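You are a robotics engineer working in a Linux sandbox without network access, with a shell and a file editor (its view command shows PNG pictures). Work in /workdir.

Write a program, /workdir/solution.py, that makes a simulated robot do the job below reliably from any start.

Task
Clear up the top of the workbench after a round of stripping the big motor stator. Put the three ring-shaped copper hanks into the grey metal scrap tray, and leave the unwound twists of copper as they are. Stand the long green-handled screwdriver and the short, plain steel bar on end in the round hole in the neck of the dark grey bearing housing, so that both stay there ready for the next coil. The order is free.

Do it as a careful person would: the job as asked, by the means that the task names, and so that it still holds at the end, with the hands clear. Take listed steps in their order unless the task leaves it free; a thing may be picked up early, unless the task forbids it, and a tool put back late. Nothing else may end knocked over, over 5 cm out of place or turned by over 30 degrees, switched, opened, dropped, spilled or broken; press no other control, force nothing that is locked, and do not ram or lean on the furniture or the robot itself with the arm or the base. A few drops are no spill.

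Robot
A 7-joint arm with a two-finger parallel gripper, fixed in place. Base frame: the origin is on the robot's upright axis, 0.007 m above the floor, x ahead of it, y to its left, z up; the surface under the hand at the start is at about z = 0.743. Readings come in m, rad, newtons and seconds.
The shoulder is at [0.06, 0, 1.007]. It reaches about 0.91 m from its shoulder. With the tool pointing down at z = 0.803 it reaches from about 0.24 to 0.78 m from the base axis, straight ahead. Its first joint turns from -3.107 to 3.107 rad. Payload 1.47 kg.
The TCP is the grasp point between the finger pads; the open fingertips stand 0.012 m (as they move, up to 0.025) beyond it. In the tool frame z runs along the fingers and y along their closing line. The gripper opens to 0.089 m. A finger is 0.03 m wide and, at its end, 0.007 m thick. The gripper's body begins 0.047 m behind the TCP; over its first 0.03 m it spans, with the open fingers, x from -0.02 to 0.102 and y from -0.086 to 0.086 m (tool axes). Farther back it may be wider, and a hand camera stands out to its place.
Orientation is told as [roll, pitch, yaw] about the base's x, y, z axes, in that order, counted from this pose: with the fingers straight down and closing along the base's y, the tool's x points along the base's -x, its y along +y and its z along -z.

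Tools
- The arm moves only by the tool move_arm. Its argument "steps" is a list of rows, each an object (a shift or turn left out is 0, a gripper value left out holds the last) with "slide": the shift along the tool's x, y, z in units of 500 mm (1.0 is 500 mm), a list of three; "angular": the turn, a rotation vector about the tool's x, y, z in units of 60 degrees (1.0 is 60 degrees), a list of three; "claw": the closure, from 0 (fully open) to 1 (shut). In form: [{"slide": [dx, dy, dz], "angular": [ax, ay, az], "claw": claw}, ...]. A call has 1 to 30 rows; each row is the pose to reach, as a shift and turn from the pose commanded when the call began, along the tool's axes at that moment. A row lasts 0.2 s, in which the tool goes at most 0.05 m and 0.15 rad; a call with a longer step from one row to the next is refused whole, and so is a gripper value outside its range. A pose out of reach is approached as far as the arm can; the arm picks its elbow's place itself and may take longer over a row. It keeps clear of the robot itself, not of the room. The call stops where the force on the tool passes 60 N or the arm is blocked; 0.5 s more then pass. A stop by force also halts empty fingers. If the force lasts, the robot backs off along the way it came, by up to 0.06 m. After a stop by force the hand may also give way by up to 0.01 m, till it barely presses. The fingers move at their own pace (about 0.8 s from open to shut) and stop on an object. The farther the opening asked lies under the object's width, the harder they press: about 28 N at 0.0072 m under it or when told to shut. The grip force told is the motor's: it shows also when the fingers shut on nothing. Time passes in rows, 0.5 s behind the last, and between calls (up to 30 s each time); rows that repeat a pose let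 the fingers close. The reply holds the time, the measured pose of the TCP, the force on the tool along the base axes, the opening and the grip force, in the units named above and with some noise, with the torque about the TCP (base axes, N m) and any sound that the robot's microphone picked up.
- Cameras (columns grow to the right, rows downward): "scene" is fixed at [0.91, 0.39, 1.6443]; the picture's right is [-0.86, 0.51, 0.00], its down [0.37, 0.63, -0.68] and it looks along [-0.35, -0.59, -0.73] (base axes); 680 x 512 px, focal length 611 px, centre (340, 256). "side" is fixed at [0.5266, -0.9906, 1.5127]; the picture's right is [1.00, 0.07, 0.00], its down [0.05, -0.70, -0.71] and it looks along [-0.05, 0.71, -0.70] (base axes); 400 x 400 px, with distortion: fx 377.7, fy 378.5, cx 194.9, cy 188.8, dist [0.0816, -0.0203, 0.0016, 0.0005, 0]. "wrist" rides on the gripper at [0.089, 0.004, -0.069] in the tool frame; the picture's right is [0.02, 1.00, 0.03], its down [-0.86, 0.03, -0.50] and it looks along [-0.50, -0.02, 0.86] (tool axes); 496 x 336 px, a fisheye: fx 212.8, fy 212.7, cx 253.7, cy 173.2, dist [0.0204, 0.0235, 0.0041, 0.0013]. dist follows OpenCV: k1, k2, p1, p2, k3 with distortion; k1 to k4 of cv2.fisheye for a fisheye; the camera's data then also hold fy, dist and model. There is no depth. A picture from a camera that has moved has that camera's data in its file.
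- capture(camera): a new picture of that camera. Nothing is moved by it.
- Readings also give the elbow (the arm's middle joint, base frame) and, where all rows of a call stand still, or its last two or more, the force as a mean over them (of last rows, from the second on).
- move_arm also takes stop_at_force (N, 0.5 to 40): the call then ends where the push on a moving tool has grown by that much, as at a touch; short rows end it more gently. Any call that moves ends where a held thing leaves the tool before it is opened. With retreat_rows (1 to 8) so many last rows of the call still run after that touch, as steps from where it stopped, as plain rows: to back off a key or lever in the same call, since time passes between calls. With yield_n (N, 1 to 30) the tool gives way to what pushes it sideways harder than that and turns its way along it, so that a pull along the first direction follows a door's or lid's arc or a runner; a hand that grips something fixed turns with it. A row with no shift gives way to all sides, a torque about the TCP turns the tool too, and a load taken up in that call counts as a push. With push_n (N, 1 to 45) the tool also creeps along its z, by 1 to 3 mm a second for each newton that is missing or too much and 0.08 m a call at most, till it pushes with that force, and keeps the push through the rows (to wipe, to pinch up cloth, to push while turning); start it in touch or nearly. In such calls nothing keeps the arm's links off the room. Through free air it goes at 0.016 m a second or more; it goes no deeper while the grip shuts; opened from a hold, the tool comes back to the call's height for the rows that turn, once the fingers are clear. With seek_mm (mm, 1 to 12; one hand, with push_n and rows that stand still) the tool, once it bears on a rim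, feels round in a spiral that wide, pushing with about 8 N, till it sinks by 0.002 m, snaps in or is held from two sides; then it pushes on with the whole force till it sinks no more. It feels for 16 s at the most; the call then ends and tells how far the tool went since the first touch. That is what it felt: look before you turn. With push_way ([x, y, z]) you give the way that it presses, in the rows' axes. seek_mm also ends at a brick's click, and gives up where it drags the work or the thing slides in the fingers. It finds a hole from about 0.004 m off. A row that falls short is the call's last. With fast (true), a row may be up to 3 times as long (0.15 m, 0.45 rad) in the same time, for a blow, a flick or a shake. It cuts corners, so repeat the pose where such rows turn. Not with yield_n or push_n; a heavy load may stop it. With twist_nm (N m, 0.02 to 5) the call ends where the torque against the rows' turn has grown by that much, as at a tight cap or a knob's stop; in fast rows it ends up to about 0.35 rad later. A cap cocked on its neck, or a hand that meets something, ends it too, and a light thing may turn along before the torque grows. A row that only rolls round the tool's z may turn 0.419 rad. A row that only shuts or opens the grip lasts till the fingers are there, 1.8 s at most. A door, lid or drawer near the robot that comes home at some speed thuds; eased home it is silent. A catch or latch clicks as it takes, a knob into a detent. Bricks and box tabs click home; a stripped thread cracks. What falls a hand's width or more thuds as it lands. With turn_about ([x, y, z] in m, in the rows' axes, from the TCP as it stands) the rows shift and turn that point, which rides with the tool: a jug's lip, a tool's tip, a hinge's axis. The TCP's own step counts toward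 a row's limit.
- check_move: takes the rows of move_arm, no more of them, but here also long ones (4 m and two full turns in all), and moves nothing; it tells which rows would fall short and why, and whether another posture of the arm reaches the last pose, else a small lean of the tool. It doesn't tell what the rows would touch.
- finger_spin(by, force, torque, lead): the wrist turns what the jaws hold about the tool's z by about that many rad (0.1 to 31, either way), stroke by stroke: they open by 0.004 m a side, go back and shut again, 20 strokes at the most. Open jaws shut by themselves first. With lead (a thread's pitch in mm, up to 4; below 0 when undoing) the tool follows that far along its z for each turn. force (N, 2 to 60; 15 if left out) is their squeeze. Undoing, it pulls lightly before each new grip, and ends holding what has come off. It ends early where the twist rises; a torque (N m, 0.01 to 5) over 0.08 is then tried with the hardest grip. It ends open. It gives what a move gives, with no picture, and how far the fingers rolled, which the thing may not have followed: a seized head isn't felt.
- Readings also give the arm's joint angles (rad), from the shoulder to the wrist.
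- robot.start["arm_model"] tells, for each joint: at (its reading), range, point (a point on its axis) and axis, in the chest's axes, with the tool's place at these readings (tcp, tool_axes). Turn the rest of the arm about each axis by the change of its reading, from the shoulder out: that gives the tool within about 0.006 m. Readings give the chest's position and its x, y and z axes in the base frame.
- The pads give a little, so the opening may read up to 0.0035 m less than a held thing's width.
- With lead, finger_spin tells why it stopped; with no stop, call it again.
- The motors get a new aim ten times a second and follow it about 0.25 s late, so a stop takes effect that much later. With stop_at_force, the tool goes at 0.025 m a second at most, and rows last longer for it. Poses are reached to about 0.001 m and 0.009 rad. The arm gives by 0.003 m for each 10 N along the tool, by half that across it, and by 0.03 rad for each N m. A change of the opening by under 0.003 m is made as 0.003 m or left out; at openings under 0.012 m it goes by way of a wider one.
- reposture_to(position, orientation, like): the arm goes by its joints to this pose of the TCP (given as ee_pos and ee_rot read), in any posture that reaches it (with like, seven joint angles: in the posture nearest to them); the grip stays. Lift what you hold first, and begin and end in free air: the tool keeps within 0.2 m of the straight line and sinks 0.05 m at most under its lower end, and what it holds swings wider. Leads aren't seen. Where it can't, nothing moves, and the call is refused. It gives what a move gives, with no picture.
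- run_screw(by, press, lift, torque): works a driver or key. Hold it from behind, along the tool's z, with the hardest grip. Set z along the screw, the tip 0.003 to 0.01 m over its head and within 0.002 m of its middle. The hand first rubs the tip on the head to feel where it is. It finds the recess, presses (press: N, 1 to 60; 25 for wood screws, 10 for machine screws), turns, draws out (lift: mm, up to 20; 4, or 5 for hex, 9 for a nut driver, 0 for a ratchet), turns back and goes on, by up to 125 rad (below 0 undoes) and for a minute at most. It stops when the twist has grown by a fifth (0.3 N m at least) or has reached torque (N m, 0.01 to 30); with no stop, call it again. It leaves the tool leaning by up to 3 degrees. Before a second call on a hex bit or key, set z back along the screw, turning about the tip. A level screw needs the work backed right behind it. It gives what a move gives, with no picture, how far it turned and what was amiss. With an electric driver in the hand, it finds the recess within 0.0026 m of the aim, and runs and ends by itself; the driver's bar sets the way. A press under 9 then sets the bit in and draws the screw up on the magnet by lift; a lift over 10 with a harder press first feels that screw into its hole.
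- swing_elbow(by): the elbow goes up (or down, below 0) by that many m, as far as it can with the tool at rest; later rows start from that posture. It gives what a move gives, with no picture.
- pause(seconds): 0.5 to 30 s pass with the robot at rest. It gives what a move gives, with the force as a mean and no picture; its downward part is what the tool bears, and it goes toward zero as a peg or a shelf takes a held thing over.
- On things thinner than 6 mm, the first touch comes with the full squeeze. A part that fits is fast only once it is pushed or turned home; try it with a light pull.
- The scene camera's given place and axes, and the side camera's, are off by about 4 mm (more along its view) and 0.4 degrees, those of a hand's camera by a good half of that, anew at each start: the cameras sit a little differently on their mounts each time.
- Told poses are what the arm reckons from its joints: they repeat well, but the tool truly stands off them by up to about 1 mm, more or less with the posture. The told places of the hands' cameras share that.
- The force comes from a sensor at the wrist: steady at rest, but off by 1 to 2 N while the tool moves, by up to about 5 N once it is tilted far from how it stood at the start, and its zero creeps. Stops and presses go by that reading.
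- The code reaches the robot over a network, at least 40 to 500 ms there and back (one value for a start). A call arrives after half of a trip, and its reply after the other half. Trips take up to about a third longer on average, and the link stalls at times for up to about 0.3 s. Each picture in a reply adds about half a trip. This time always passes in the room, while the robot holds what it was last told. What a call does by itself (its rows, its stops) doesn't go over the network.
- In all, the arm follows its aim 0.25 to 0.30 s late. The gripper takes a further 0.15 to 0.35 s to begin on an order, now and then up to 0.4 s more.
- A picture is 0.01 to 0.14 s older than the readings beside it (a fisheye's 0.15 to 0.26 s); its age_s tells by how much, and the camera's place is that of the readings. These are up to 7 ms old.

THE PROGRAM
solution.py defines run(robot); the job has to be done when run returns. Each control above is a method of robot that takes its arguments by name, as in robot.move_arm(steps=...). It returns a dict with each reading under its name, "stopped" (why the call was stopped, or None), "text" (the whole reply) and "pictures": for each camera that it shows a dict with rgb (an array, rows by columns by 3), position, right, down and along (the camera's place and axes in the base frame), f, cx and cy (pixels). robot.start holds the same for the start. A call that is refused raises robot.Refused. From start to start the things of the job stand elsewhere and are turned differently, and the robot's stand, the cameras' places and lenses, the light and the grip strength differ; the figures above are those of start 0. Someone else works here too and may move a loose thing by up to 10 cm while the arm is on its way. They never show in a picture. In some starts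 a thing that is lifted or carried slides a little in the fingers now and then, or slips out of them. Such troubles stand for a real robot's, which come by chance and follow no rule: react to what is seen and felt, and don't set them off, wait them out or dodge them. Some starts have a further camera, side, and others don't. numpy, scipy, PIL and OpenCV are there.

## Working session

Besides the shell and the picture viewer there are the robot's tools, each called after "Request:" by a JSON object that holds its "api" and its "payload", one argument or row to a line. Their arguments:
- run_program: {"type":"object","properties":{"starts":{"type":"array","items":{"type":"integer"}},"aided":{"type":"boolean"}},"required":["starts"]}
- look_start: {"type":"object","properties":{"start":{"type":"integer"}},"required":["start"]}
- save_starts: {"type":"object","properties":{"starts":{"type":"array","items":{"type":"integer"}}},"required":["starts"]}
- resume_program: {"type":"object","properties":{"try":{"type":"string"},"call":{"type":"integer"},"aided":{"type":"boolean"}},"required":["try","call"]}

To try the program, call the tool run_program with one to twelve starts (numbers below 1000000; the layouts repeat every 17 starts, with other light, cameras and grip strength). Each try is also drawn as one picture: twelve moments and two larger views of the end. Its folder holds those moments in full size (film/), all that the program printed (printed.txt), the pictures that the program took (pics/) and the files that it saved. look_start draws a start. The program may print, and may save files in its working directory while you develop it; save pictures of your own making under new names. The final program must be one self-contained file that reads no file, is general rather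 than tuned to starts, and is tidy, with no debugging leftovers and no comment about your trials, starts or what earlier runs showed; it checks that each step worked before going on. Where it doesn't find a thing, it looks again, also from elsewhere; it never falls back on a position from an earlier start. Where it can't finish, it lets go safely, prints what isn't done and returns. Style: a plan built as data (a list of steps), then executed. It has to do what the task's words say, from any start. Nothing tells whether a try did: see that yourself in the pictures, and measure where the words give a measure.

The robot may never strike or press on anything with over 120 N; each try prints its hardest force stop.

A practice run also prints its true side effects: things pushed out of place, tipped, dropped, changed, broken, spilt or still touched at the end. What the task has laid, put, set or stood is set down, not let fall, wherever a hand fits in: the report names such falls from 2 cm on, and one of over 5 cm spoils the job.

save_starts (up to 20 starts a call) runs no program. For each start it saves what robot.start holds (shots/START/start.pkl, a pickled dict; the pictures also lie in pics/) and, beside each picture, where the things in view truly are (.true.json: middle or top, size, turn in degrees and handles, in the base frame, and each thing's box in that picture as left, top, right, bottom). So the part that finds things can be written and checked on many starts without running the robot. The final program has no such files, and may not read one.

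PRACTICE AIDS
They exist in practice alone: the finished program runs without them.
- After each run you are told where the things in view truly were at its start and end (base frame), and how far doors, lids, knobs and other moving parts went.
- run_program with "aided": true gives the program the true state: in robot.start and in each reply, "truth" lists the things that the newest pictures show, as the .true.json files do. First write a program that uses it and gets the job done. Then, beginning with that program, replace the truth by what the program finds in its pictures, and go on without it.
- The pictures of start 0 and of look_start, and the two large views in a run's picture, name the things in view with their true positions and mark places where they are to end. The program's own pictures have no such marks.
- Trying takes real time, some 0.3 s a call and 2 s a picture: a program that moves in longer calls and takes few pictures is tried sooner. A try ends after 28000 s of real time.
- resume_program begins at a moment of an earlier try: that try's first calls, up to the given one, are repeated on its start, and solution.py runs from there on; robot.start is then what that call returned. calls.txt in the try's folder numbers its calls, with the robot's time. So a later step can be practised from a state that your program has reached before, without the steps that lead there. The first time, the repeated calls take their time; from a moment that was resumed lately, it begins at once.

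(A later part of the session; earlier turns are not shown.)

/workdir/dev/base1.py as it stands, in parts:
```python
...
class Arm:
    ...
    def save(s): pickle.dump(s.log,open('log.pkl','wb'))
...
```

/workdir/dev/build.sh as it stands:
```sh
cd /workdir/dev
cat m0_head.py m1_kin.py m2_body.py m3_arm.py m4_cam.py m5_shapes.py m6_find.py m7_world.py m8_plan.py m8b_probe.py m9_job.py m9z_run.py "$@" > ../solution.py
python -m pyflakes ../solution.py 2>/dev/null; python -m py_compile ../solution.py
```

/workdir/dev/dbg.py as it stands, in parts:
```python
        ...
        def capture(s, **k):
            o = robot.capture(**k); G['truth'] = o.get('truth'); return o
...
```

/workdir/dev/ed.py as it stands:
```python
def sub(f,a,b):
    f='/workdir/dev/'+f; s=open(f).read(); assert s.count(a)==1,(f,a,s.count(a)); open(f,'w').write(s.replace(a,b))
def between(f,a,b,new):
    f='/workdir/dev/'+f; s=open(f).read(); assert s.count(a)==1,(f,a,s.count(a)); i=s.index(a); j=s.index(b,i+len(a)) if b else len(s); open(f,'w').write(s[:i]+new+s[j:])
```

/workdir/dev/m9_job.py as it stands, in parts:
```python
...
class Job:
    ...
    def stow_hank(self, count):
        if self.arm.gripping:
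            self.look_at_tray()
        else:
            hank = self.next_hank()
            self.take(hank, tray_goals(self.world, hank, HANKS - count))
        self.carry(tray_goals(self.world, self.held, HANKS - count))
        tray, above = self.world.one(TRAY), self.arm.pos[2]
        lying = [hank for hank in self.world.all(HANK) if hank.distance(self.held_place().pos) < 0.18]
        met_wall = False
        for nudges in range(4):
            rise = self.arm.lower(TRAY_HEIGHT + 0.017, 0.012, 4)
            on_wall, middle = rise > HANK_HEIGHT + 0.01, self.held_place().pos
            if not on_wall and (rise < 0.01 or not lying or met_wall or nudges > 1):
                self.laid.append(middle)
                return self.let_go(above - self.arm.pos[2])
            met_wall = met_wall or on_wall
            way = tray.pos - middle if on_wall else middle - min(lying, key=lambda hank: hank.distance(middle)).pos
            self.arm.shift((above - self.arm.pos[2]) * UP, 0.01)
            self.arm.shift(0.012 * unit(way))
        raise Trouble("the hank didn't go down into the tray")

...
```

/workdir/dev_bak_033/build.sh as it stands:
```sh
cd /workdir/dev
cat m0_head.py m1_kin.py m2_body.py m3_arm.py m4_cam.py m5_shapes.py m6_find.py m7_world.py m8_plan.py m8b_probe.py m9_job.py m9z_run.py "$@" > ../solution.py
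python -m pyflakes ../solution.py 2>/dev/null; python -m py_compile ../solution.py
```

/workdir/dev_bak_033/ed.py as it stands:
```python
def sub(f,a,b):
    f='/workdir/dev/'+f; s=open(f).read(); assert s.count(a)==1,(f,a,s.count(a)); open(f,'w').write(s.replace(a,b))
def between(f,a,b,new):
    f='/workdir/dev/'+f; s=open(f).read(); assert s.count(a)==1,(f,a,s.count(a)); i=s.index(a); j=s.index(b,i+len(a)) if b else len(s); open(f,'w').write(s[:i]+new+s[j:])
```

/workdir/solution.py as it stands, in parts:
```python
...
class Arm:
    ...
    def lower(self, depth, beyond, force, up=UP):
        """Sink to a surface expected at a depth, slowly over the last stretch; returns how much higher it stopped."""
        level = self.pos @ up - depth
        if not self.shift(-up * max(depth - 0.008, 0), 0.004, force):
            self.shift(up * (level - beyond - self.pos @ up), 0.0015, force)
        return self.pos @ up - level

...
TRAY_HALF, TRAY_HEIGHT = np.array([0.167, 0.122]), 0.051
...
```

```bash
cd /workdir; for p in 03 040; do echo "runs $p: $(ls -d runs/${p}* | wc -l)"; cat runs/${p}*/printed.txt | grep -v "^t=\|All done" | sed 's/^[^:]*: //' | sort | uniq -c | sort -rn | head -12; done; cat runs/040_start1001/printed.txt runs/040_start1006/printed.txt; sed -n 8,26p runs/040_start1001/calls.txt | tr '\n' ';'; echo;  sed -n 8,26p runs/040_start1006/calls.txt | tr '\n' ';'; echo; cat runs/03[0-9]_*/log.txt | grep -o "lower \[0.0600.*" | awk '{print $NF}' | sort -n | awk '$1>0.003{printf "%s ", $1} END{print "of", NR}'; python3 - <<'EOF'
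from PIL import Image
ims=[Image.open(f'runs/040_start1005/pics/{n}_wrist.png') for n in ['051','056','066']]
W,H=ims[0].size
s=Image.new('RGB',(W*len(ims),H))
for i,im in enumerate(ims): s.paste(im,(i*W,0))
s.save('/tmp/a.png')
EOF
```

```text
runs 03: 68
     63 not seen
     27 it has left the fingers
     15 no free pose is in reach
     14 3 of 3 hanks in the tray
     10 injected slip
      9 the fingers didn't close on the screwdriver
      7 the hank isn't where it was
      6 the hank didn't go down into the tray
      6 the fingers didn't close on the hank
      5 the fingers didn't close on the steel bar
      4 the steel bar isn't where it was
      4 the bench wasn't felt where it should be
runs 040: 9
      2 the fingers didn't close on the hank
      2 the bench wasn't felt where it should be
      1 the screwdriver isn't where it was
      1 it has left the fingers
the bench felt: the bench wasn't felt where it should be
All done.
the bench felt: the bench wasn't felt where it should be
2 of 3 hanks in the tray: it has left the fingers
All done.
8 14.9 s capture;9 18.0 s move_arm;10 19.2 s pause;11 19.4 s capture;12 25.6 s move_arm;13 27.4 s move_arm;14 30.0 s move_arm;15 31.2 s pause;16 31.4 s capture;17 33.0 s move_arm;18 34.6 s move_arm;19 35.8 s pause;20 35.9 s capture;21 38.4 s move_arm;22 39.6 s pause;23 39.8 s capture;24 46.7 s move_arm;25 48.9 s move_arm;26 50.6 s move_arm;
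8 16.3 s capture;9 19.4 s move_arm;10 21.0 s pause;11 21.4 s capture;12 27.6 s move_arm;13 29.5 s move_arm;14 32.7 s move_arm;15 34.1 s pause;16 34.5 s capture;17 36.6 s move_arm;18 38.3 s move_arm;19 39.8 s pause;20 40.1 s capture;21 43.5 s move_arm;22 45.1 s pause;23 45.6 s capture;24 52.7 s move_arm;25 54.8 s move_arm;26 56.7 s move_arm;
pose') 0.0047 0.0053 0.0057 0.0074 0.0139 0.0139 0.0146 0.0155 0.0193 0.0201 0.0201 0.0202 0.0202 0.0203 0.0205 0.0205 0.0205 0.0205 0.0205 0.0206 0.0208 0.0213 0.0213 0.0396 of 351
```

View /tmp/a.png

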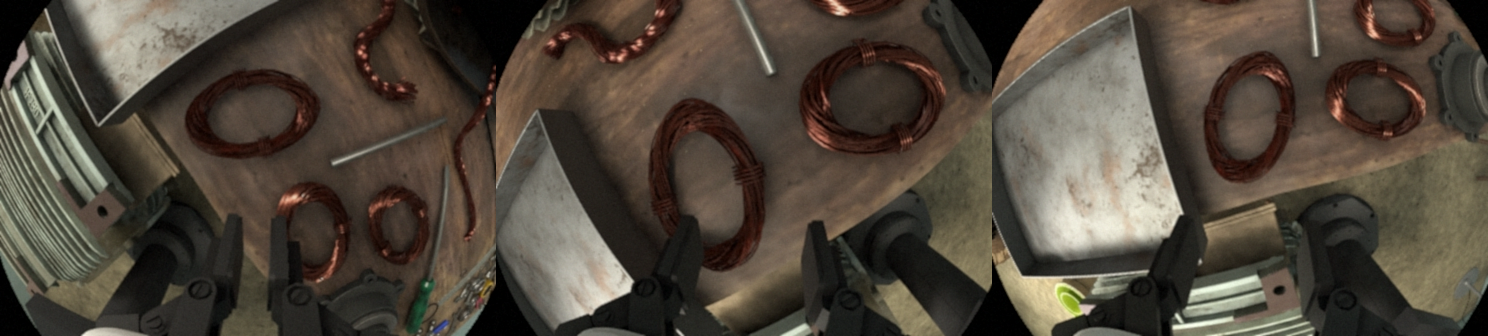

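```bash
cd /workdir; for f in runs/03[5-9]_*/log.txt; do grep -n -A2 -B2 -E "lower \[0.0600.*-> 0.0[1-9]" $f | sed "s#^#$(dirname $f | cut -d/ -f2) #" | cut -c1-200; done; grep -n "def picks" -A32 dev/m8_plan.py; grep -n "def hand_spheres" -A22 dev/m2_body.py; grep -n "^HANK" dev/m*.py | cut -c1-200; grep -n "HANDLING =" -A6 dev/m*.py
```

```text
169:    def picks(self, thing, grasps, opening, view):
170-        """The grasps that can be made where the thing lies in a view, priced, and the postures above them."""
171-        pos, rot = grasps.tool(thing.pos, thing.rot)
172-        stations = [(pos + thing.up * rise, rot) for rise in (HOVER, HOVER / 2, 0)]
173-        cost, postures = self.rate(stations, opening, jaw_spheres(opening), but=thing)
174-        hand = placed(np.vstack([hand_spheres(opening), jaw_spheres(opening)]), pos, rot)
175-        gap = (cKDTree(stray_copper(view, thing)).query(hand[..., :3], distance_upper_bound=0.05)[0] - hand[..., 3]).min(1)
176-        cost += 40 * over(0.015, gap) + 400 * over(0.004, gap)
177-        usable = np.isfinite(cost)
178-        return replace(grasps, cost=grasps.cost + cost)[usable], postures[usable]
179-
180-    def transfer(self, grasps, postures, goals, opening):
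181-        """The best pair of a grasp and a goal, and the posture in which that goal is approached."""
182-        g, k = np.indices((len(grasps.cost), len(goals.cost))).reshape(2, -1)
183-        pos, rot = grasps[g].tool(goals.pos[k], goals.rot[k])
184-        stretch = np.linalg.norm(pos - 0.247 * rot[:, :, 2] - self.world.shoulder, axis=1)
185-        hint = 60 * over(stretch, 0.7) + 6 * over(rot[:, 2, 2], 0)
186-
187-        def rate(i):
188-            cost, q = self.rate(goals.stations(pos[i], rot[i]), opening)
189-            return cost + self.effort(postures[g[i]], q), q
190-
191-        index, posture = self.cheapest(grasps.cost[g] + goals.cost[k] + hint, rate)
192-        return g[index], pos[index], rot[index], posture
193-
194-
195-@dataclass
196-class Goals:
197-    """Poses of a carried thing just above where it is to go, and the tool poses that follow from there."""
198-    pos: np.ndarray
199-    rot: np.ndarray
200-    cost: np.ndarray
201-    stations: Callable
7:def hand_spheres(width):
8-    """Rows of (x, y, z, radius) in the tool frame that enclose the gripper and its camera."""
9-    half, tip = width / 2, fingertip(width)
10-    side = [(x, half + r - 0.002, tip - back, r) for x in (-0.01, 0, 0.01)
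11-            for back, r in ((0.005, 0.006), (0.016, 0.008), (0.030, 0.010), (0.045, 0.012))]
12-    side += [(0, half + 0.018, -0.034, 0.017), (0, 0.036 + 0.78 * half, -0.044, 0.017), (0, 0.045, -0.062, 0.018)]
13-    side += [(0.004, 0.024, z, 0.033) for z in (-0.075, -0.105, -0.135)] + [(0.089, 0.012, -0.086, 0.024)]
14-    middle = [(-0.040, 0, -0.102, 0.027), (0.058, 0, -0.112, 0.018)]
15-    middle += [(0, 0, z, 0.047) for z in (-0.165, -0.205, -0.245, -0.28)]
16-    return np.vstack([side, np.array(side) * [1, -1, 1, 1], middle])
17-
18-
19-def link_spheres(points, axes):
20-    """Spheres round the upper arm and the forearm, whose ends bulge to one side, for many postures."""
21-    elbow, wrist = points[:, 3], points[:, 5]
22-    forearm = np.linspace(wrist - 0.24 * axes[:, 4], wrist, 5)
23-    centres = [points[:, 1] + 0.2 * axes[:, 2], elbow + 0.04 * axes[:, 3], *forearm,
24-               *np.linspace(elbow, forearm[0], 3) - 0.05 * axes[:, 3], *forearm[3:] - 0.04 * axes[:, 5]]
25-    return np.pad(np.stack(centres, 1), ((0, 0), (0, 0), (0, 1)), constant_values=0.052)
26-
27-
28-def jaw_spheres(width):
29-    """The room between the fingers, where nothing but the thing to be taken may be."""
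dev/m5_shapes.py:4:HANKS = 3
dev/m5_shapes.py:5:HANK_AXES, HANK_WALL, HANK_HEIGHT = np.array([0.059, 0.036]), 0.018, 0.022
dev/m5_shapes.py:68:HANK = ring_shape(HANK_AXES, (0.06, 0.06))
dev/m5_shapes.py:134:HANDLING = {
dev/m5_shapes.py-135-    HANK: Handling(0.054, (0.012, 0.04)),
dev/m5_shapes.py-136-    BAR: Handling(0.034, (0.007, 0.014), BAR_LENGTH, (0.08, 0.17, BAR_RADIUS, unlike)),
dev/m5_shapes.py-137-    DRIVER: Handling(0.034, (0.005, 0.011), DRIVER_LENGTH, (0.2, 0.3, HANDLE_RADIUS, greener)),
dev/m5_shapes.py-138-}
dev/m5_shapes.py-139-
dev/m5_shapes.py-140-
```

```bash
cd /workdir/dev; diff <(head -1470 ../runs/039_start258/solution.py) ../runs/040_start1005/solution.py | head -20; cat > t_force.py <<'EOF'

def run(robot):
    print(robot.start['text'][:900])
    print([ (t.get('name'), t.get('middle')) for t in robot.capture(camera='wrist').get('truth', []) if 'hank' in str(t.get('name'))])
EOF
sh build.sh t_force.py
```

```text
960d959
< 
1040a1040
> 
```

Request:
{"api": "resume_program", "payload": {
  "try": "040_start1005",
  "call": 48,
  "aided": true
}}

```text
start 1005: the program ran to its end; ended at 76 s after 1 calls; force stops 0; side effects: none; picture: runs/045_start1005/film.png
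truly, at the start (base frame, m): tied copper hank middle [0.674, -0.293, 0.754], turned -68.0 degrees; copper scrap tray top [0.858, -0.129, 0.745], turned -137.0 degrees; tied copper hank middle [0.553, -0.388, 0.754], turned -153.0 degrees; tied copper hank middle [0.576, -0.509, 0.754], turned -130.0 degrees; flat screwdriver middle [0.517, -0.613, 0.755], turned 17.0 degrees; steel bar middle [0.684, -0.463, 0.748], turned -59.0 degrees; press lever middle [0.243, -0.671, 0.922], turned to -0.0 degrees (shut 0.0, open 100.0); bearing housing middle [0.424, -0.507, 0.779], turned -135.0 degrees; bolt and nut middle [0.31, -0.681, 0.762], turned 49.0 degrees; press ram middle [0.16, -0.724, 0.845], slid to -0.0 (shut 0.0, open 0.038)
truly, at the end (base frame, m): tied copper hank middle [0.645, -0.293, 0.754], turned -68.0 degrees; copper scrap tray top [0.858, -0.129, 0.745], turned -137.0 degrees; tied copper hank middle [0.553, -0.388, 0.754], turned -153.0 degrees; tied copper hank middle [0.576, -0.509, 0.754], turned -130.0 degrees; flat screwdriver middle [0.517, -0.613, 0.755], turned 17.0 degrees; steel bar middle [0.684, -0.463, 0.748], turned -59.0 degrees; pulled copper coil middle [0.792, -0.42, 0.752]; copper scrap tray middle [0.858, -0.129, 0.769], turned -137.0 degrees; bearing housing middle [0.424, -0.507, 0.779], turned -135.0 degrees; half drawn copper coil middle [0.746, -0.61, 0.779]; burnt copper coil middle [0.978, -0.498, 0.835]; burnt copper coil middle [0.987, -0.478, 0.866]; burnt copper coil middle [0.994, -0.472, 0.904]; burnt copper coil middle [0.977, -0.532, 0.813]; burnt copper coil middle [0.979, -0.501, 0.966]
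truly, parts that move: press lever turns from 0 (shut) to 100 (open) degrees: -0 at the start, -0 to -0 on the way, -0 at the end; press ram slides from 0 (shut) to 38 (open) mm: -0 at the start, -0 to -0 on the way, -0 at the end
time_s: 75.6
ee_pos: [0.6336, -0.2791, 0.7883]
ee_rot: [0.003, 0.351, 1.712]
ft_force: [-0.1, 0.3, 0.0]
torque: [-0.02, 0.03, -0.02]
width: 0.054
gripper_force: 0.2
joint angles: [-0.438, 0.684, 0.068, 1.66, -0.557, 0.695, 1.454]
elbow: [0.2661, -0.092, 1.201]
joints allow a turn about the tool's z of: [2.443, -4.712]
chest position: [-0.0001, -0.0001, 1.0069]
chest axes: [[1.0, 0.0, 0.0], [0.0, 1.0, 0.0], [0.0, 0.0, 1.0]]
stopped in row 14: the force on the tool changed by as much as was asked; the commanded pose now lies on the row's line, as far along as the tool got
[('tied copper hank', None), ('tied copper hank', None), ('tied copper hank', None)]
```

Request:
{"api": "resume_program", "payload": {
  "try": "040_start1002",
  "call": 49,
  "aided": true
}}

```text
start 1002: the program ran to its end; ended at 81 s after 1 calls; force stops 0; side effects: hank is still touched; picture: runs/046_start1002/film.png
truly, at the start (base frame, m): tied copper hank middle [0.588, -0.149, 0.761], turned -41.0 degrees; copper scrap tray top [0.771, 0.012, 0.753], turned -131.0 degrees; tied copper hank middle [0.469, -0.252, 0.761], turned -125.0 degrees; tied copper hank middle [0.521, -0.356, 0.761], turned -130.0 degrees; flat screwdriver middle [0.461, -0.481, 0.762], turned 25.0 degrees; bearing housing bore top [0.358, -0.398, 0.766], turned -118.0 degrees; steel bar middle [0.606, -0.315, 0.756], turned -53.0 degrees
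truly, at the end (base frame, m): tied copper hank middle [0.575, -0.122, 0.761], turned -41.0 degrees; copper scrap tray top [0.771, 0.012, 0.753], turned -131.0 degrees; tied copper hank middle [0.469, -0.252, 0.761], turned -125.0 degrees; tied copper hank middle [0.521, -0.356, 0.761], turned -130.0 degrees; flat screwdriver middle [0.461, -0.481, 0.762], turned 25.0 degrees; bearing housing bore top [0.358, -0.398, 0.766], turned -118.0 degrees; steel bar middle [0.606, -0.315, 0.756], turned -53.0 degrees; pulled copper coil middle [0.709, -0.262, 0.759]; copper scrap tray middle [0.771, 0.012, 0.779], turned -131.0 degrees; half drawn copper coil middle [0.683, -0.455, 0.786]; bearing housing middle [0.358, -0.398, 0.787], turned -118.0 degrees; motor stator middle [0.891, -0.418, 0.959], turned -102.0 degrees; 21 mm shim ring middle [0.408, -0.561, 0.752], turned -104.0 degrees
truly, parts that move: press lever turns from 0 (shut) to 100 (open) degrees: -0 at the start, -0 to -0 on the way, -0 at the end; press ram slides from 0 (shut) to 38 (open) mm: -0 at the start, -0 to -0 on the way, -0 at the end
time_s: 81.2
ee_pos: [0.5828, -0.1872, 0.7937]
ee_rot: [-0.005, 0.0, 2.659]
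ft_force: [-0.1, -0.1, 0.7]
torque: [0.0, -0.02, 0.01]
width: 0.0536
gripper_force: 0.0
joint angles: [-0.269, 0.51, -0.084, 1.881, 0.066, 0.752, 0.093]
elbow: [0.241, -0.054, 1.2371]
joints allow a turn about the tool's z of: [3.491, -3.84]
chest position: [0.0001, 0.0, 1.0069]
chest axes: [[1.0, 0.0, 0.0], [0.0, 1.0, 0.0], [0.0, 0.0, 1.0]]
stopped in row 13: the force on the tool changed by as much as was asked; the commanded pose now lies on the row's line, as far along as the tool got
[('tied copper hank', None), ('tied copper hank', None), ('tied copper hank', None)]
```

```bash
cd /workdir/dev; python3 - <<'EOF'
from ed import *
sub('m9_job.py', "rise = self.arm.lower(TRAY_HEIGHT + 0.017, 0.012, 4)", "rise = self.arm.lower(TRAY_HEIGHT + 0.017, 0, 4)")
EOF
sh build.sh; diff ../solution.py ../solution_v1.bak; python3 -m pyflakes ../solution.py 2>&1 | head -5; cp ../solution.py ../solution_v2.bak
```

```text
1333c1333
<             rise = self.arm.lower(TRAY_HEIGHT + 0.017, 0, 4)
---
>             rise = self.arm.lower(TRAY_HEIGHT + 0.017, 0.012, 4)
python3.13: No module named pyflakes
```

Request:
{"api": "run_program", "payload": {
  "starts": [1002,1009,1010,1011,1012,1013,1014,1015,1016]
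}}

```text
start 1002: the program ran to its end; ended at 366 s after 180 calls; force stops 0; side effects: none; picture: runs/047_start1002/film.png
truly, at the start (base frame, m): tied copper hank middle [0.588, -0.149, 0.761], turned -41.0 degrees; copper scrap tray top [0.771, 0.012, 0.753], turned -131.0 degrees; tied copper hank middle [0.469, -0.252, 0.761], turned -125.0 degrees; tied copper hank middle [0.521, -0.356, 0.761], turned -130.0 degrees; flat screwdriver middle [0.461, -0.481, 0.762], turned 25.0 degrees; bearing housing bore top [0.358, -0.398, 0.766], turned -118.0 degrees; steel bar middle [0.606, -0.315, 0.756], turned -53.0 degrees
truly, at the end (base frame, m): tied copper hank middle [0.766, 0.063, 0.764], turned -41.0 degrees; copper scrap tray top [0.771, 0.012, 0.753], turned -131.0 degrees; tied copper hank middle [0.789, -0.063, 0.764], turned -132.0 degrees; tied copper hank middle [0.675, -0.014, 0.764], turned 21.0 degrees; flat screwdriver middle [0.314, -0.42, 0.902], turned 29.0 degrees; steel bar middle [0.37, -0.405, 0.857], turned 149.0 degrees; bearing housing middle [0.357, -0.398, 0.787], turned -119.0 degrees; pulled copper coil middle [0.709, -0.262, 0.759]; half drawn copper coil middle [0.683, -0.455, 0.786]; 21 mm shim ring middle [0.408, -0.561, 0.752], turned -104.0 degrees; press lever middle [0.189, -0.569, 0.93], turned to -0.0 degrees (shut 0.0, open 100.0)
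truly, parts that move: press lever turns from 0 (shut) to 100 (open) degrees: -0 at the start, -0 to -0 on the way, -0 at the end; press ram slides from 0 (shut) to 38 (open) mm: -0 at the start, -0 to -0 on the way, -0 at the end
All done.

start 1009: the program ran to its end; ended at 358 s after 183 calls; force stops 0; side effects: none; picture: runs/047_start1009/film.png
truly, at the start (base frame, m): tied copper hank middle [0.198, 0.637, 0.769], turned -144.0 degrees; copper scrap tray top [0.036, 0.822, 0.76], turned -42.0 degrees; tied copper hank middle [0.288, 0.499, 0.769], turned -49.0 degrees; tied copper hank middle [0.403, 0.555, 0.769], turned -33.0 degrees; flat screwdriver middle [0.526, 0.489, 0.769], turned 115.0 degrees; steel bar middle [0.36, 0.651, 0.763], turned 36.0 degrees
truly, at the end (base frame, m): tied copper hank middle [-0.015, 0.802, 0.772], turned -74.0 degrees; copper scrap tray top [0.036, 0.822, 0.76], turned -42.0 degrees; tied copper hank middle [0.103, 0.788, 0.772], turned -133.0 degrees; tied copper hank middle [0.129, 0.754, 0.788], turned 43.0 degrees; flat screwdriver middle [0.465, 0.36, 0.909], turned 132.0 degrees; steel bar middle [0.441, 0.41, 0.864], turned 9.0 degrees; bearing housing middle [0.434, 0.397, 0.794], turned -53.0 degrees; pulled copper coil middle [0.309, 0.754, 0.766]; half drawn copper coil middle [0.502, 0.724, 0.793]; press lever middle [0.605, 0.228, 0.937], turned to -0.0 degrees (shut 0.0, open 100.0)
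truly, parts that move: press lever turns from 0 (shut) to 100 (open) degrees: -0 at the start, -0 to -0 on the way, -0 at the end; press ram slides from 0 (shut) to 38 (open) mm: -0 at the start, -0 to -0 on the way, -0 at the end
All done.

start 1010: the program ran to its end; ended at 485 s after 187 calls; force stops 0; side effects: none; picture: runs/047_start1010/film.png
truly, at the start (base frame, m): tied copper hank middle [0.24, 0.411, 0.763], turned 174.0 degrees; copper scrap tray top [0.276, 0.658, 0.755], turned -84.0 degrees; tied copper hank middle [0.259, 0.269, 0.763], turned -82.0 degrees; tied copper hank middle [0.391, 0.228, 0.763], turned -93.0 degrees; flat screwdriver middle [0.421, 0.093, 0.765], turned 70.0 degrees; bearing housing bore top [0.285, 0.094, 0.768], turned -103.0 degrees; steel bar middle [0.404, 0.315, 0.758], turned -6.0 degrees
truly, at the end (base frame, m): tied copper hank middle [0.226, 0.741, 0.766], turned -143.0 degrees; copper scrap tray top [0.276, 0.658, 0.755], turned -84.0 degrees; tied copper hank middle [0.316, 0.659, 0.766], turned 6.0 degrees; tied copper hank middle [0.244, 0.56, 0.766], turned -173.0 degrees; flat screwdriver middle [0.303, 0.049, 0.904], turned 111.0 degrees; bearing housing bore top [0.285, 0.094, 0.768], turned -103.0 degrees; steel bar middle [0.27, 0.098, 0.859], turned 170.0 degrees; half drawn copper coil middle [0.558, 0.275, 0.789]; pulled copper coil middle [0.434, 0.426, 0.762]; bearing housing middle [0.285, 0.094, 0.789], turned -103.0 degrees; burnt copper coil middle [0.646, 0.488, 1.012]; burnt copper coil middle [0.611, 0.528, 0.976]; motor stator middle [0.673, 0.454, 0.962], turned -55.0 degrees; burnt copper coil middle [0.597, 0.556, 0.914]; burnt copper coil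 middle [0.597, 0.547, 0.876]; burnt copper coil middle [0.608, 0.528, 0.845]
truly, parts that move: press lever turns from 0 (shut) to 100 (open) degrees: -0 at the start, -0 to -0 on the way, -0 at the end; press ram slides from 0 (shut) to 38 (open) mm: -0 at the start, -0 to -0 on the way, -0 at the end
All done.

start 1011: the program ran to its end; ended at 422 s after 194 calls; force stops 0; side effects: none; picture: runs/047_start1011/film.png
truly, at the start (base frame, m): tied copper hank middle [0.57, 0.306, 0.757], turned -178.0 degrees; copper scrap tray top [0.617, 0.548, 0.748], turned -89.0 degrees; tied copper hank middle [0.533, 0.172, 0.757], turned -91.0 degrees; tied copper hank middle [0.673, 0.105, 0.757], turned -98.0 degrees; flat screwdriver middle [0.716, -0.027, 0.757], turned 65.0 degrees; steel bar middle [0.717, 0.196, 0.751], turned -11.0 degrees; bearing housing middle [0.574, -0.025, 0.782], turned -99.0 degrees
truly, at the end (base frame, m): tied copper hank middle [0.572, 0.573, 0.76], turned 115.0 degrees; copper scrap tray top [0.617, 0.548, 0.748], turned -89.0 degrees; tied copper hank middle [0.583, 0.447, 0.76], turned -26.0 degrees; tied copper hank middle [0.672, 0.507, 0.76], turned -90.0 degrees; flat screwdriver middle [0.57, -0.074, 0.897], turned 87.0 degrees; steel bar middle [0.59, -0.023, 0.852], turned 39.0 degrees; bearing housing middle [0.574, -0.025, 0.782], turned -99.0 degrees; pulled copper coil middle [0.756, 0.304, 0.754]; half drawn copper coil middle [0.867, 0.144, 0.781]; press lever middle [0.58, -0.273, 0.925], turned to -0.0 degrees (shut 0.0, open 100.0); burnt copper coil middle [0.972, 0.349, 1.005]; burnt copper coil middle [0.941, 0.391, 0.969]; rubber sealing ring middle [0.699,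 -0.185, 0.748], turned -89.0 degrees; hex nut middle [0.78, -0.147, 0.75], turned -45.0 degrees
truly, parts that move: press lever turns from 0 (shut) to 100 (open) degrees: -0 at the start, -0 to -0 on the way, -0 at the end; press ram slides from 0 (shut) to 38 (open) mm: -0 at the start, -0 to -0 on the way, -0 at the end
3 of 3 hanks in the tray: it has left the fingers
All done.

start 1012: the program ran to its end; ended at 489 s after 232 calls; force stops 0; side effects: none; picture: runs/047_start1012/film.png
truly, at the start (base frame, m): tied copper hank middle [0.553, 0.242, 0.768], turned -175.0 degrees; copper scrap tray top [0.561, 0.492, 0.759], turned -93.0 degrees; tied copper hank middle [0.518, 0.086, 0.768], turned -106.0 degrees; tied copper hank middle [0.628, 0.041, 0.768], turned -90.0 degrees; flat screwdriver middle [0.655, -0.098, 0.768], turned 66.0 degrees; bearing housing bore top [0.526, -0.083, 0.772], turned -80.0 degrees; steel bar middle [0.671, 0.132, 0.762], turned -15.0 degrees
truly, at the end (base frame, m): tied copper hank middle [0.52, 0.597, 0.771], turned -151.0 degrees; copper scrap tray top [0.567, 0.493, 0.759], turned -92.0 degrees; tied copper hank middle [0.609, 0.513, 0.771], turned -3.0 degrees; tied copper hank middle [0.514, 0.392, 0.771], turned -31.0 degrees; flat screwdriver middle [0.507, -0.128, 0.908], turned 69.0 degrees; steel bar middle [0.542, -0.084, 0.863], turned -36.0 degrees; bearing housing middle [0.526, -0.083, 0.793], turned -80.0 degrees; half drawn copper coil middle [0.818, 0.07, 0.792]; pulled copper coil middle [0.718, 0.238, 0.765]; press lever middle [0.503, -0.326, 0.936], turned to -0.0 degrees (shut 0.0, open 100.0); 21 mm shim ring middle [0.688, -0.215, 0.758], turned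 -112.0 degrees; rubber sealing ring middle [0.628, -0.246, 0.759], turned -93.0 degrees; burnt copper coil middle [0.936, 0.268, 1.016]; burnt copper coil middle [0.908, 0.312, 0.979]; bolt and nut middle [0.557, -0.286, 0.775], turned 79.0 degrees
truly, parts that move: press lever turns from 0 (shut) to 100 (open) degrees: -0 at the start, -0 to -0 on the way, -0 at the end; press ram slides from 0 (shut) to 38 (open) mm: -0 at the start, -0 to -0 on the way, -0 at the end
1 of 3 hanks in the tray: it has left the fingers
1 of 3 hanks in the tray: it has left the fingers
3 of 3 hanks in the tray: it has left the fingers
All done.

start 1013: the program ran to its end; ended at 416 s after 188 calls; force stops 0; side effects: none; picture: runs/047_start1013/film.png
truly, at the start (base frame, m): tied copper hank middle [0.712, 0.296, 0.756], turned 14.0 degrees; copper scrap tray top [0.689, 0.541, 0.748], turned -91.0 degrees; tied copper hank middle [0.68, 0.159, 0.756], turned -78.0 degrees; tied copper hank middle [0.783, 0.083, 0.756], turned -77.0 degrees; flat screwdriver middle [0.813, -0.048, 0.757], turned 67.0 degrees; steel bar middle [0.824, 0.184, 0.751], turned -13.0 degrees; press lever middle [0.668, -0.279, 0.924], turned to -0.0 degrees (shut 0.0, open 100.0)
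truly, at the end (base frame, m): tied copper hank middle [0.614, 0.49, 0.759], turned 93.0 degrees; copper scrap tray top [0.689, 0.541, 0.748], turned -91.0 degrees; tied copper hank middle [0.713, 0.436, 0.759], turned -150.0 degrees; tied copper hank middle [0.624, 0.625, 0.759], turned 62.0 degrees; flat screwdriver middle [0.677, -0.088, 0.897], turned 96.0 degrees; steel bar middle [0.659, -0.034, 0.851], turned -54.0 degrees; bearing housing middle [0.674, -0.04, 0.781], turned -92.0 degrees; pulled copper coil middle [0.868, 0.29, 0.754]; half drawn copper coil middle [0.972, 0.126, 0.781]; press lever middle [0.668, -0.279, 0.924], turned to -0.0 degrees (shut 0.0, open 100.0); rubber sealing ring middle [0.79, -0.196, 0.747], turned -91.0 degrees; bolt and nut middle [0.721, -0.238, 0.763], turned 60.0 degrees; 21 mm shim ring middle [0.888, -0.166, 0.747], turned -48.0 degrees
truly, parts that move: press lever turns from 0 (shut) to 100 (open) degrees: -0 at the start, -0 to -0 on the way, -0 at the end; press ram slides from 0 (shut) to 38 (open) mm: -0 at the start, -0 to -0 on the way, -0 at the end
the bench felt: the hank isn't where it was
All done.

start 1014: the program ran to its end; ended at 415 s after 180 calls; force stops 0; side effects: none; picture: runs/047_start1014/film.png
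truly, at the start (base frame, m): tied copper hank middle [0.704, 0.267, 0.754], turned -18.0 degrees; copper scrap tray top [0.704, 0.5, 0.745], turned -93.0 degrees; tied copper hank middle [0.665, 0.129, 0.754], turned -83.0 degrees; tied copper hank middle [0.779, 0.046, 0.754], turned -91.0 degrees; flat screwdriver middle [0.812, -0.082, 0.754], turned 61.0 degrees; steel bar middle [0.828, 0.14, 0.748], turned -15.0 degrees
truly, at the end (base frame, m): tied copper hank middle [0.655, 0.547, 0.757], turned 30.0 degrees; copper scrap tray top [0.704, 0.5, 0.745], turned -93.0 degrees; tied copper hank middle [0.64, 0.42, 0.757], turned 57.0 degrees; tied copper hank middle [0.768, 0.42, 0.757], turned -125.0 degrees; flat screwdriver middle [0.693, -0.125, 0.894], turned 100.0 degrees; steel bar middle [0.669, -0.075, 0.849], turned -111.0 degrees; bearing housing middle [0.685, -0.077, 0.779], turned -78.0 degrees; press lever middle [0.659, -0.318, 0.922], turned to -0.0 degrees (shut 0.0, open 100.0); pulled copper coil middle [0.875, 0.245, 0.751]; half drawn copper coil middle [0.975, 0.077, 0.778]; rubber sealing ring middle [0.784, -0.239, 0.745], turned -93.0 degrees; bolt and nut middle [0.719, -0.268, 0.751], turned -117.0 degrees; 21 mm shim ring middle [0.854, -0.206, 0.744], turned -87.0 degrees
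truly, parts that move: press lever turns from 0 (shut) to 100 (open) degrees: -0 at the start, -0 to -0 on the way, -0 at the end; press ram slides from 0 (shut) to 38 (open) mm: -0 at the start, -0 to -0 on the way, -0 at the end
All done.

start 1015: the program ran to its end; ended at 430 s after 191 calls; force stops 0; side effects: none; picture: runs/047_start1015/film.png
truly, at the start (base frame, m): tied copper hank middle [0.612, -0.331, 0.768], turned -52.0 degrees; copper scrap tray top [0.808, -0.148, 0.758], turned -141.0 degrees; tied copper hank middle [0.471, -0.367, 0.768], turned -146.0 degrees; tied copper hank middle [0.512, -0.491, 0.768], turned -127.0 degrees; flat screwdriver middle [0.439, -0.601, 0.768], turned 17.0 degrees; bearing housing bore top [0.346, -0.502, 0.771], turned -137.0 degrees; steel bar middle [0.609, -0.468, 0.761], turned -63.0 degrees; bearing housing middle [0.346, -0.502, 0.792], turned -137.0 degrees; press lever middle [0.154, -0.642, 0.935], turned to -0.0 degrees (shut 0.0, open 100.0); bolt and nut middle [0.196, -0.662, 0.764], turned -147.0 degrees; rubber sealing ring middle [0.295, -0.684, 0.758], turned -141.0 degrees; press ram middle [0.067, -0.689, 0.858], slid to -0.0 (shut 0.0, open 0.038); bolt and nut middle [0.236, -0.692, 0.764], turned -163.0 degrees
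truly, at the end (base frame, m): tied copper hank middle [0.715, -0.152, 0.771], turned 8.0 degrees; copper scrap tray top [0.808, -0.148, 0.758], turned -141.0 degrees; tied copper hank middle [0.825, -0.069, 0.771], turned 7.0 degrees; tied copper hank middle [0.808, -0.221, 0.771], turned -141.0 degrees; flat screwdriver middle [0.309, -0.533, 0.907], turned 38.0 degrees; bearing housing bore top [0.346, -0.502, 0.771], turned -137.0 degrees; steel bar middle [0.358, -0.512, 0.862], turned 41.0 degrees; pulled copper coil middle [0.72, -0.434, 0.764]; bearing housing middle [0.346, -0.502, 0.792], turned -137.0 degrees; half drawn copper coil middle [0.659, -0.619, 0.791]; burnt copper coil middle [0.901, -0.528, 0.979]; burnt copper coil middle [0.886, -0.578, 1.015]; burnt copper coil middle [0.917, -0.501, 0.917]; motor stator middle [0.871, -0.62, 0.965], turned -112.0 degrees; burnt copper coil middle [0.91, -0.506, 0.879]; copper scrap tray middle [0.808, -0.148, 0.785], turned -141.0 degrees
truly, parts that move: press lever turns from 0 (shut) to 100 (open) degrees: -0 at the start, -0 to -0 on the way, -0 at the end; press ram slides from 0 (shut) to 38 (open) mm: -0 at the start, -0 to -0 on the way, -0 at the end
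1 of 3 hanks in the tray: the fingers didn't close on the hank
All done.

start 1016: the program ran to its end; ended at 467 s after 209 calls; force stops 0; side effects: none; picture: runs/047_start1016/film.png
truly, at the start (base frame, m): tied copper hank middle [0.577, -0.277, 0.752], turned -62.0 degrees; copper scrap tray top [0.8, -0.132, 0.744], turned -140.0 degrees; tied copper hank middle [0.465, -0.346, 0.752], turned -147.0 degrees; tied copper hank middle [0.487, -0.464, 0.752], turned -137.0 degrees; flat screwdriver middle [0.414, -0.569, 0.753], turned 14.0 degrees; steel bar middle [0.588, -0.43, 0.747], turned -62.0 degrees; press lever middle [0.137, -0.617, 0.92], turned to -0.0 degrees (shut 0.0, open 100.0); press ram middle [0.052, -0.666, 0.843], slid to -0.0 (shut 0.0, open 0.038); bolt and nut middle [0.203, -0.63, 0.758], turned 43.0 degrees; bearing housing middle [0.341, -0.46, 0.777], turned -132.0 degrees; bolt and nut middle [0.221, -0.664, 0.75], turned -161.0 degrees; bolt and nut middle [0.235, -0.698, 0.77], turned -4.0 degrees; rubber sealing ring middle [0.28, -0.655, 0.743], turned -140.0 degrees; marker pen middle [0.201, -0.723, 0.749], turned 136.0 degrees
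truly, at the end (base frame, m): tied copper hank middle [0.831, -0.048, 0.755], turned -17.0 degrees; copper scrap tray top [0.8, -0.132, 0.744], turned -140.0 degrees; tied copper hank middle [0.73, -0.119, 0.755], turned 10.0 degrees; tied copper hank middle [0.757, -0.22, 0.755], turned 166.0 degrees; flat screwdriver middle [0.294, -0.474, 0.893], turned 19.0 degrees; steel bar middle [0.355, -0.467, 0.847], turned -21.0 degrees; bearing housing middle [0.341, -0.46, 0.777], turned -132.0 degrees; half drawn copper coil middle [0.642, -0.58, 0.777]; pulled copper coil middle [0.697, -0.393, 0.75]; press lever middle [0.137, -0.617, 0.92], turned to -0.0 degrees (shut 0.0, open 100.0); 21 mm shim ring middle [0.373, -0.676, 0.743], turned -161.0 degrees; burnt copper coil middle [0.867, -0.533, 1.001]; burnt copper coil middle [0.881, -0.482, 0.964]; rubber sealing ring middle [0.28, -0.655, 0.743], turned -140.0 degrees; burnt copper coil middle [0.845, -0.607, 0.987]; motor stator middle [0.854, -0.575, 0.95], turned -111.0 degrees
truly, parts that move: press lever turns from 0 (shut) to 100 (open) degrees: -0 at the start, -0 to -0 on the way, -0 at the end; press ram slides from 0 (shut) to 38 (open) mm: -0 at the start, -0 to -0 on the way, -0 at the end
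1 of 3 hanks in the tray: it has left the fingers
2 of 3 hanks in the tray: it has left the fingers
All done.
```

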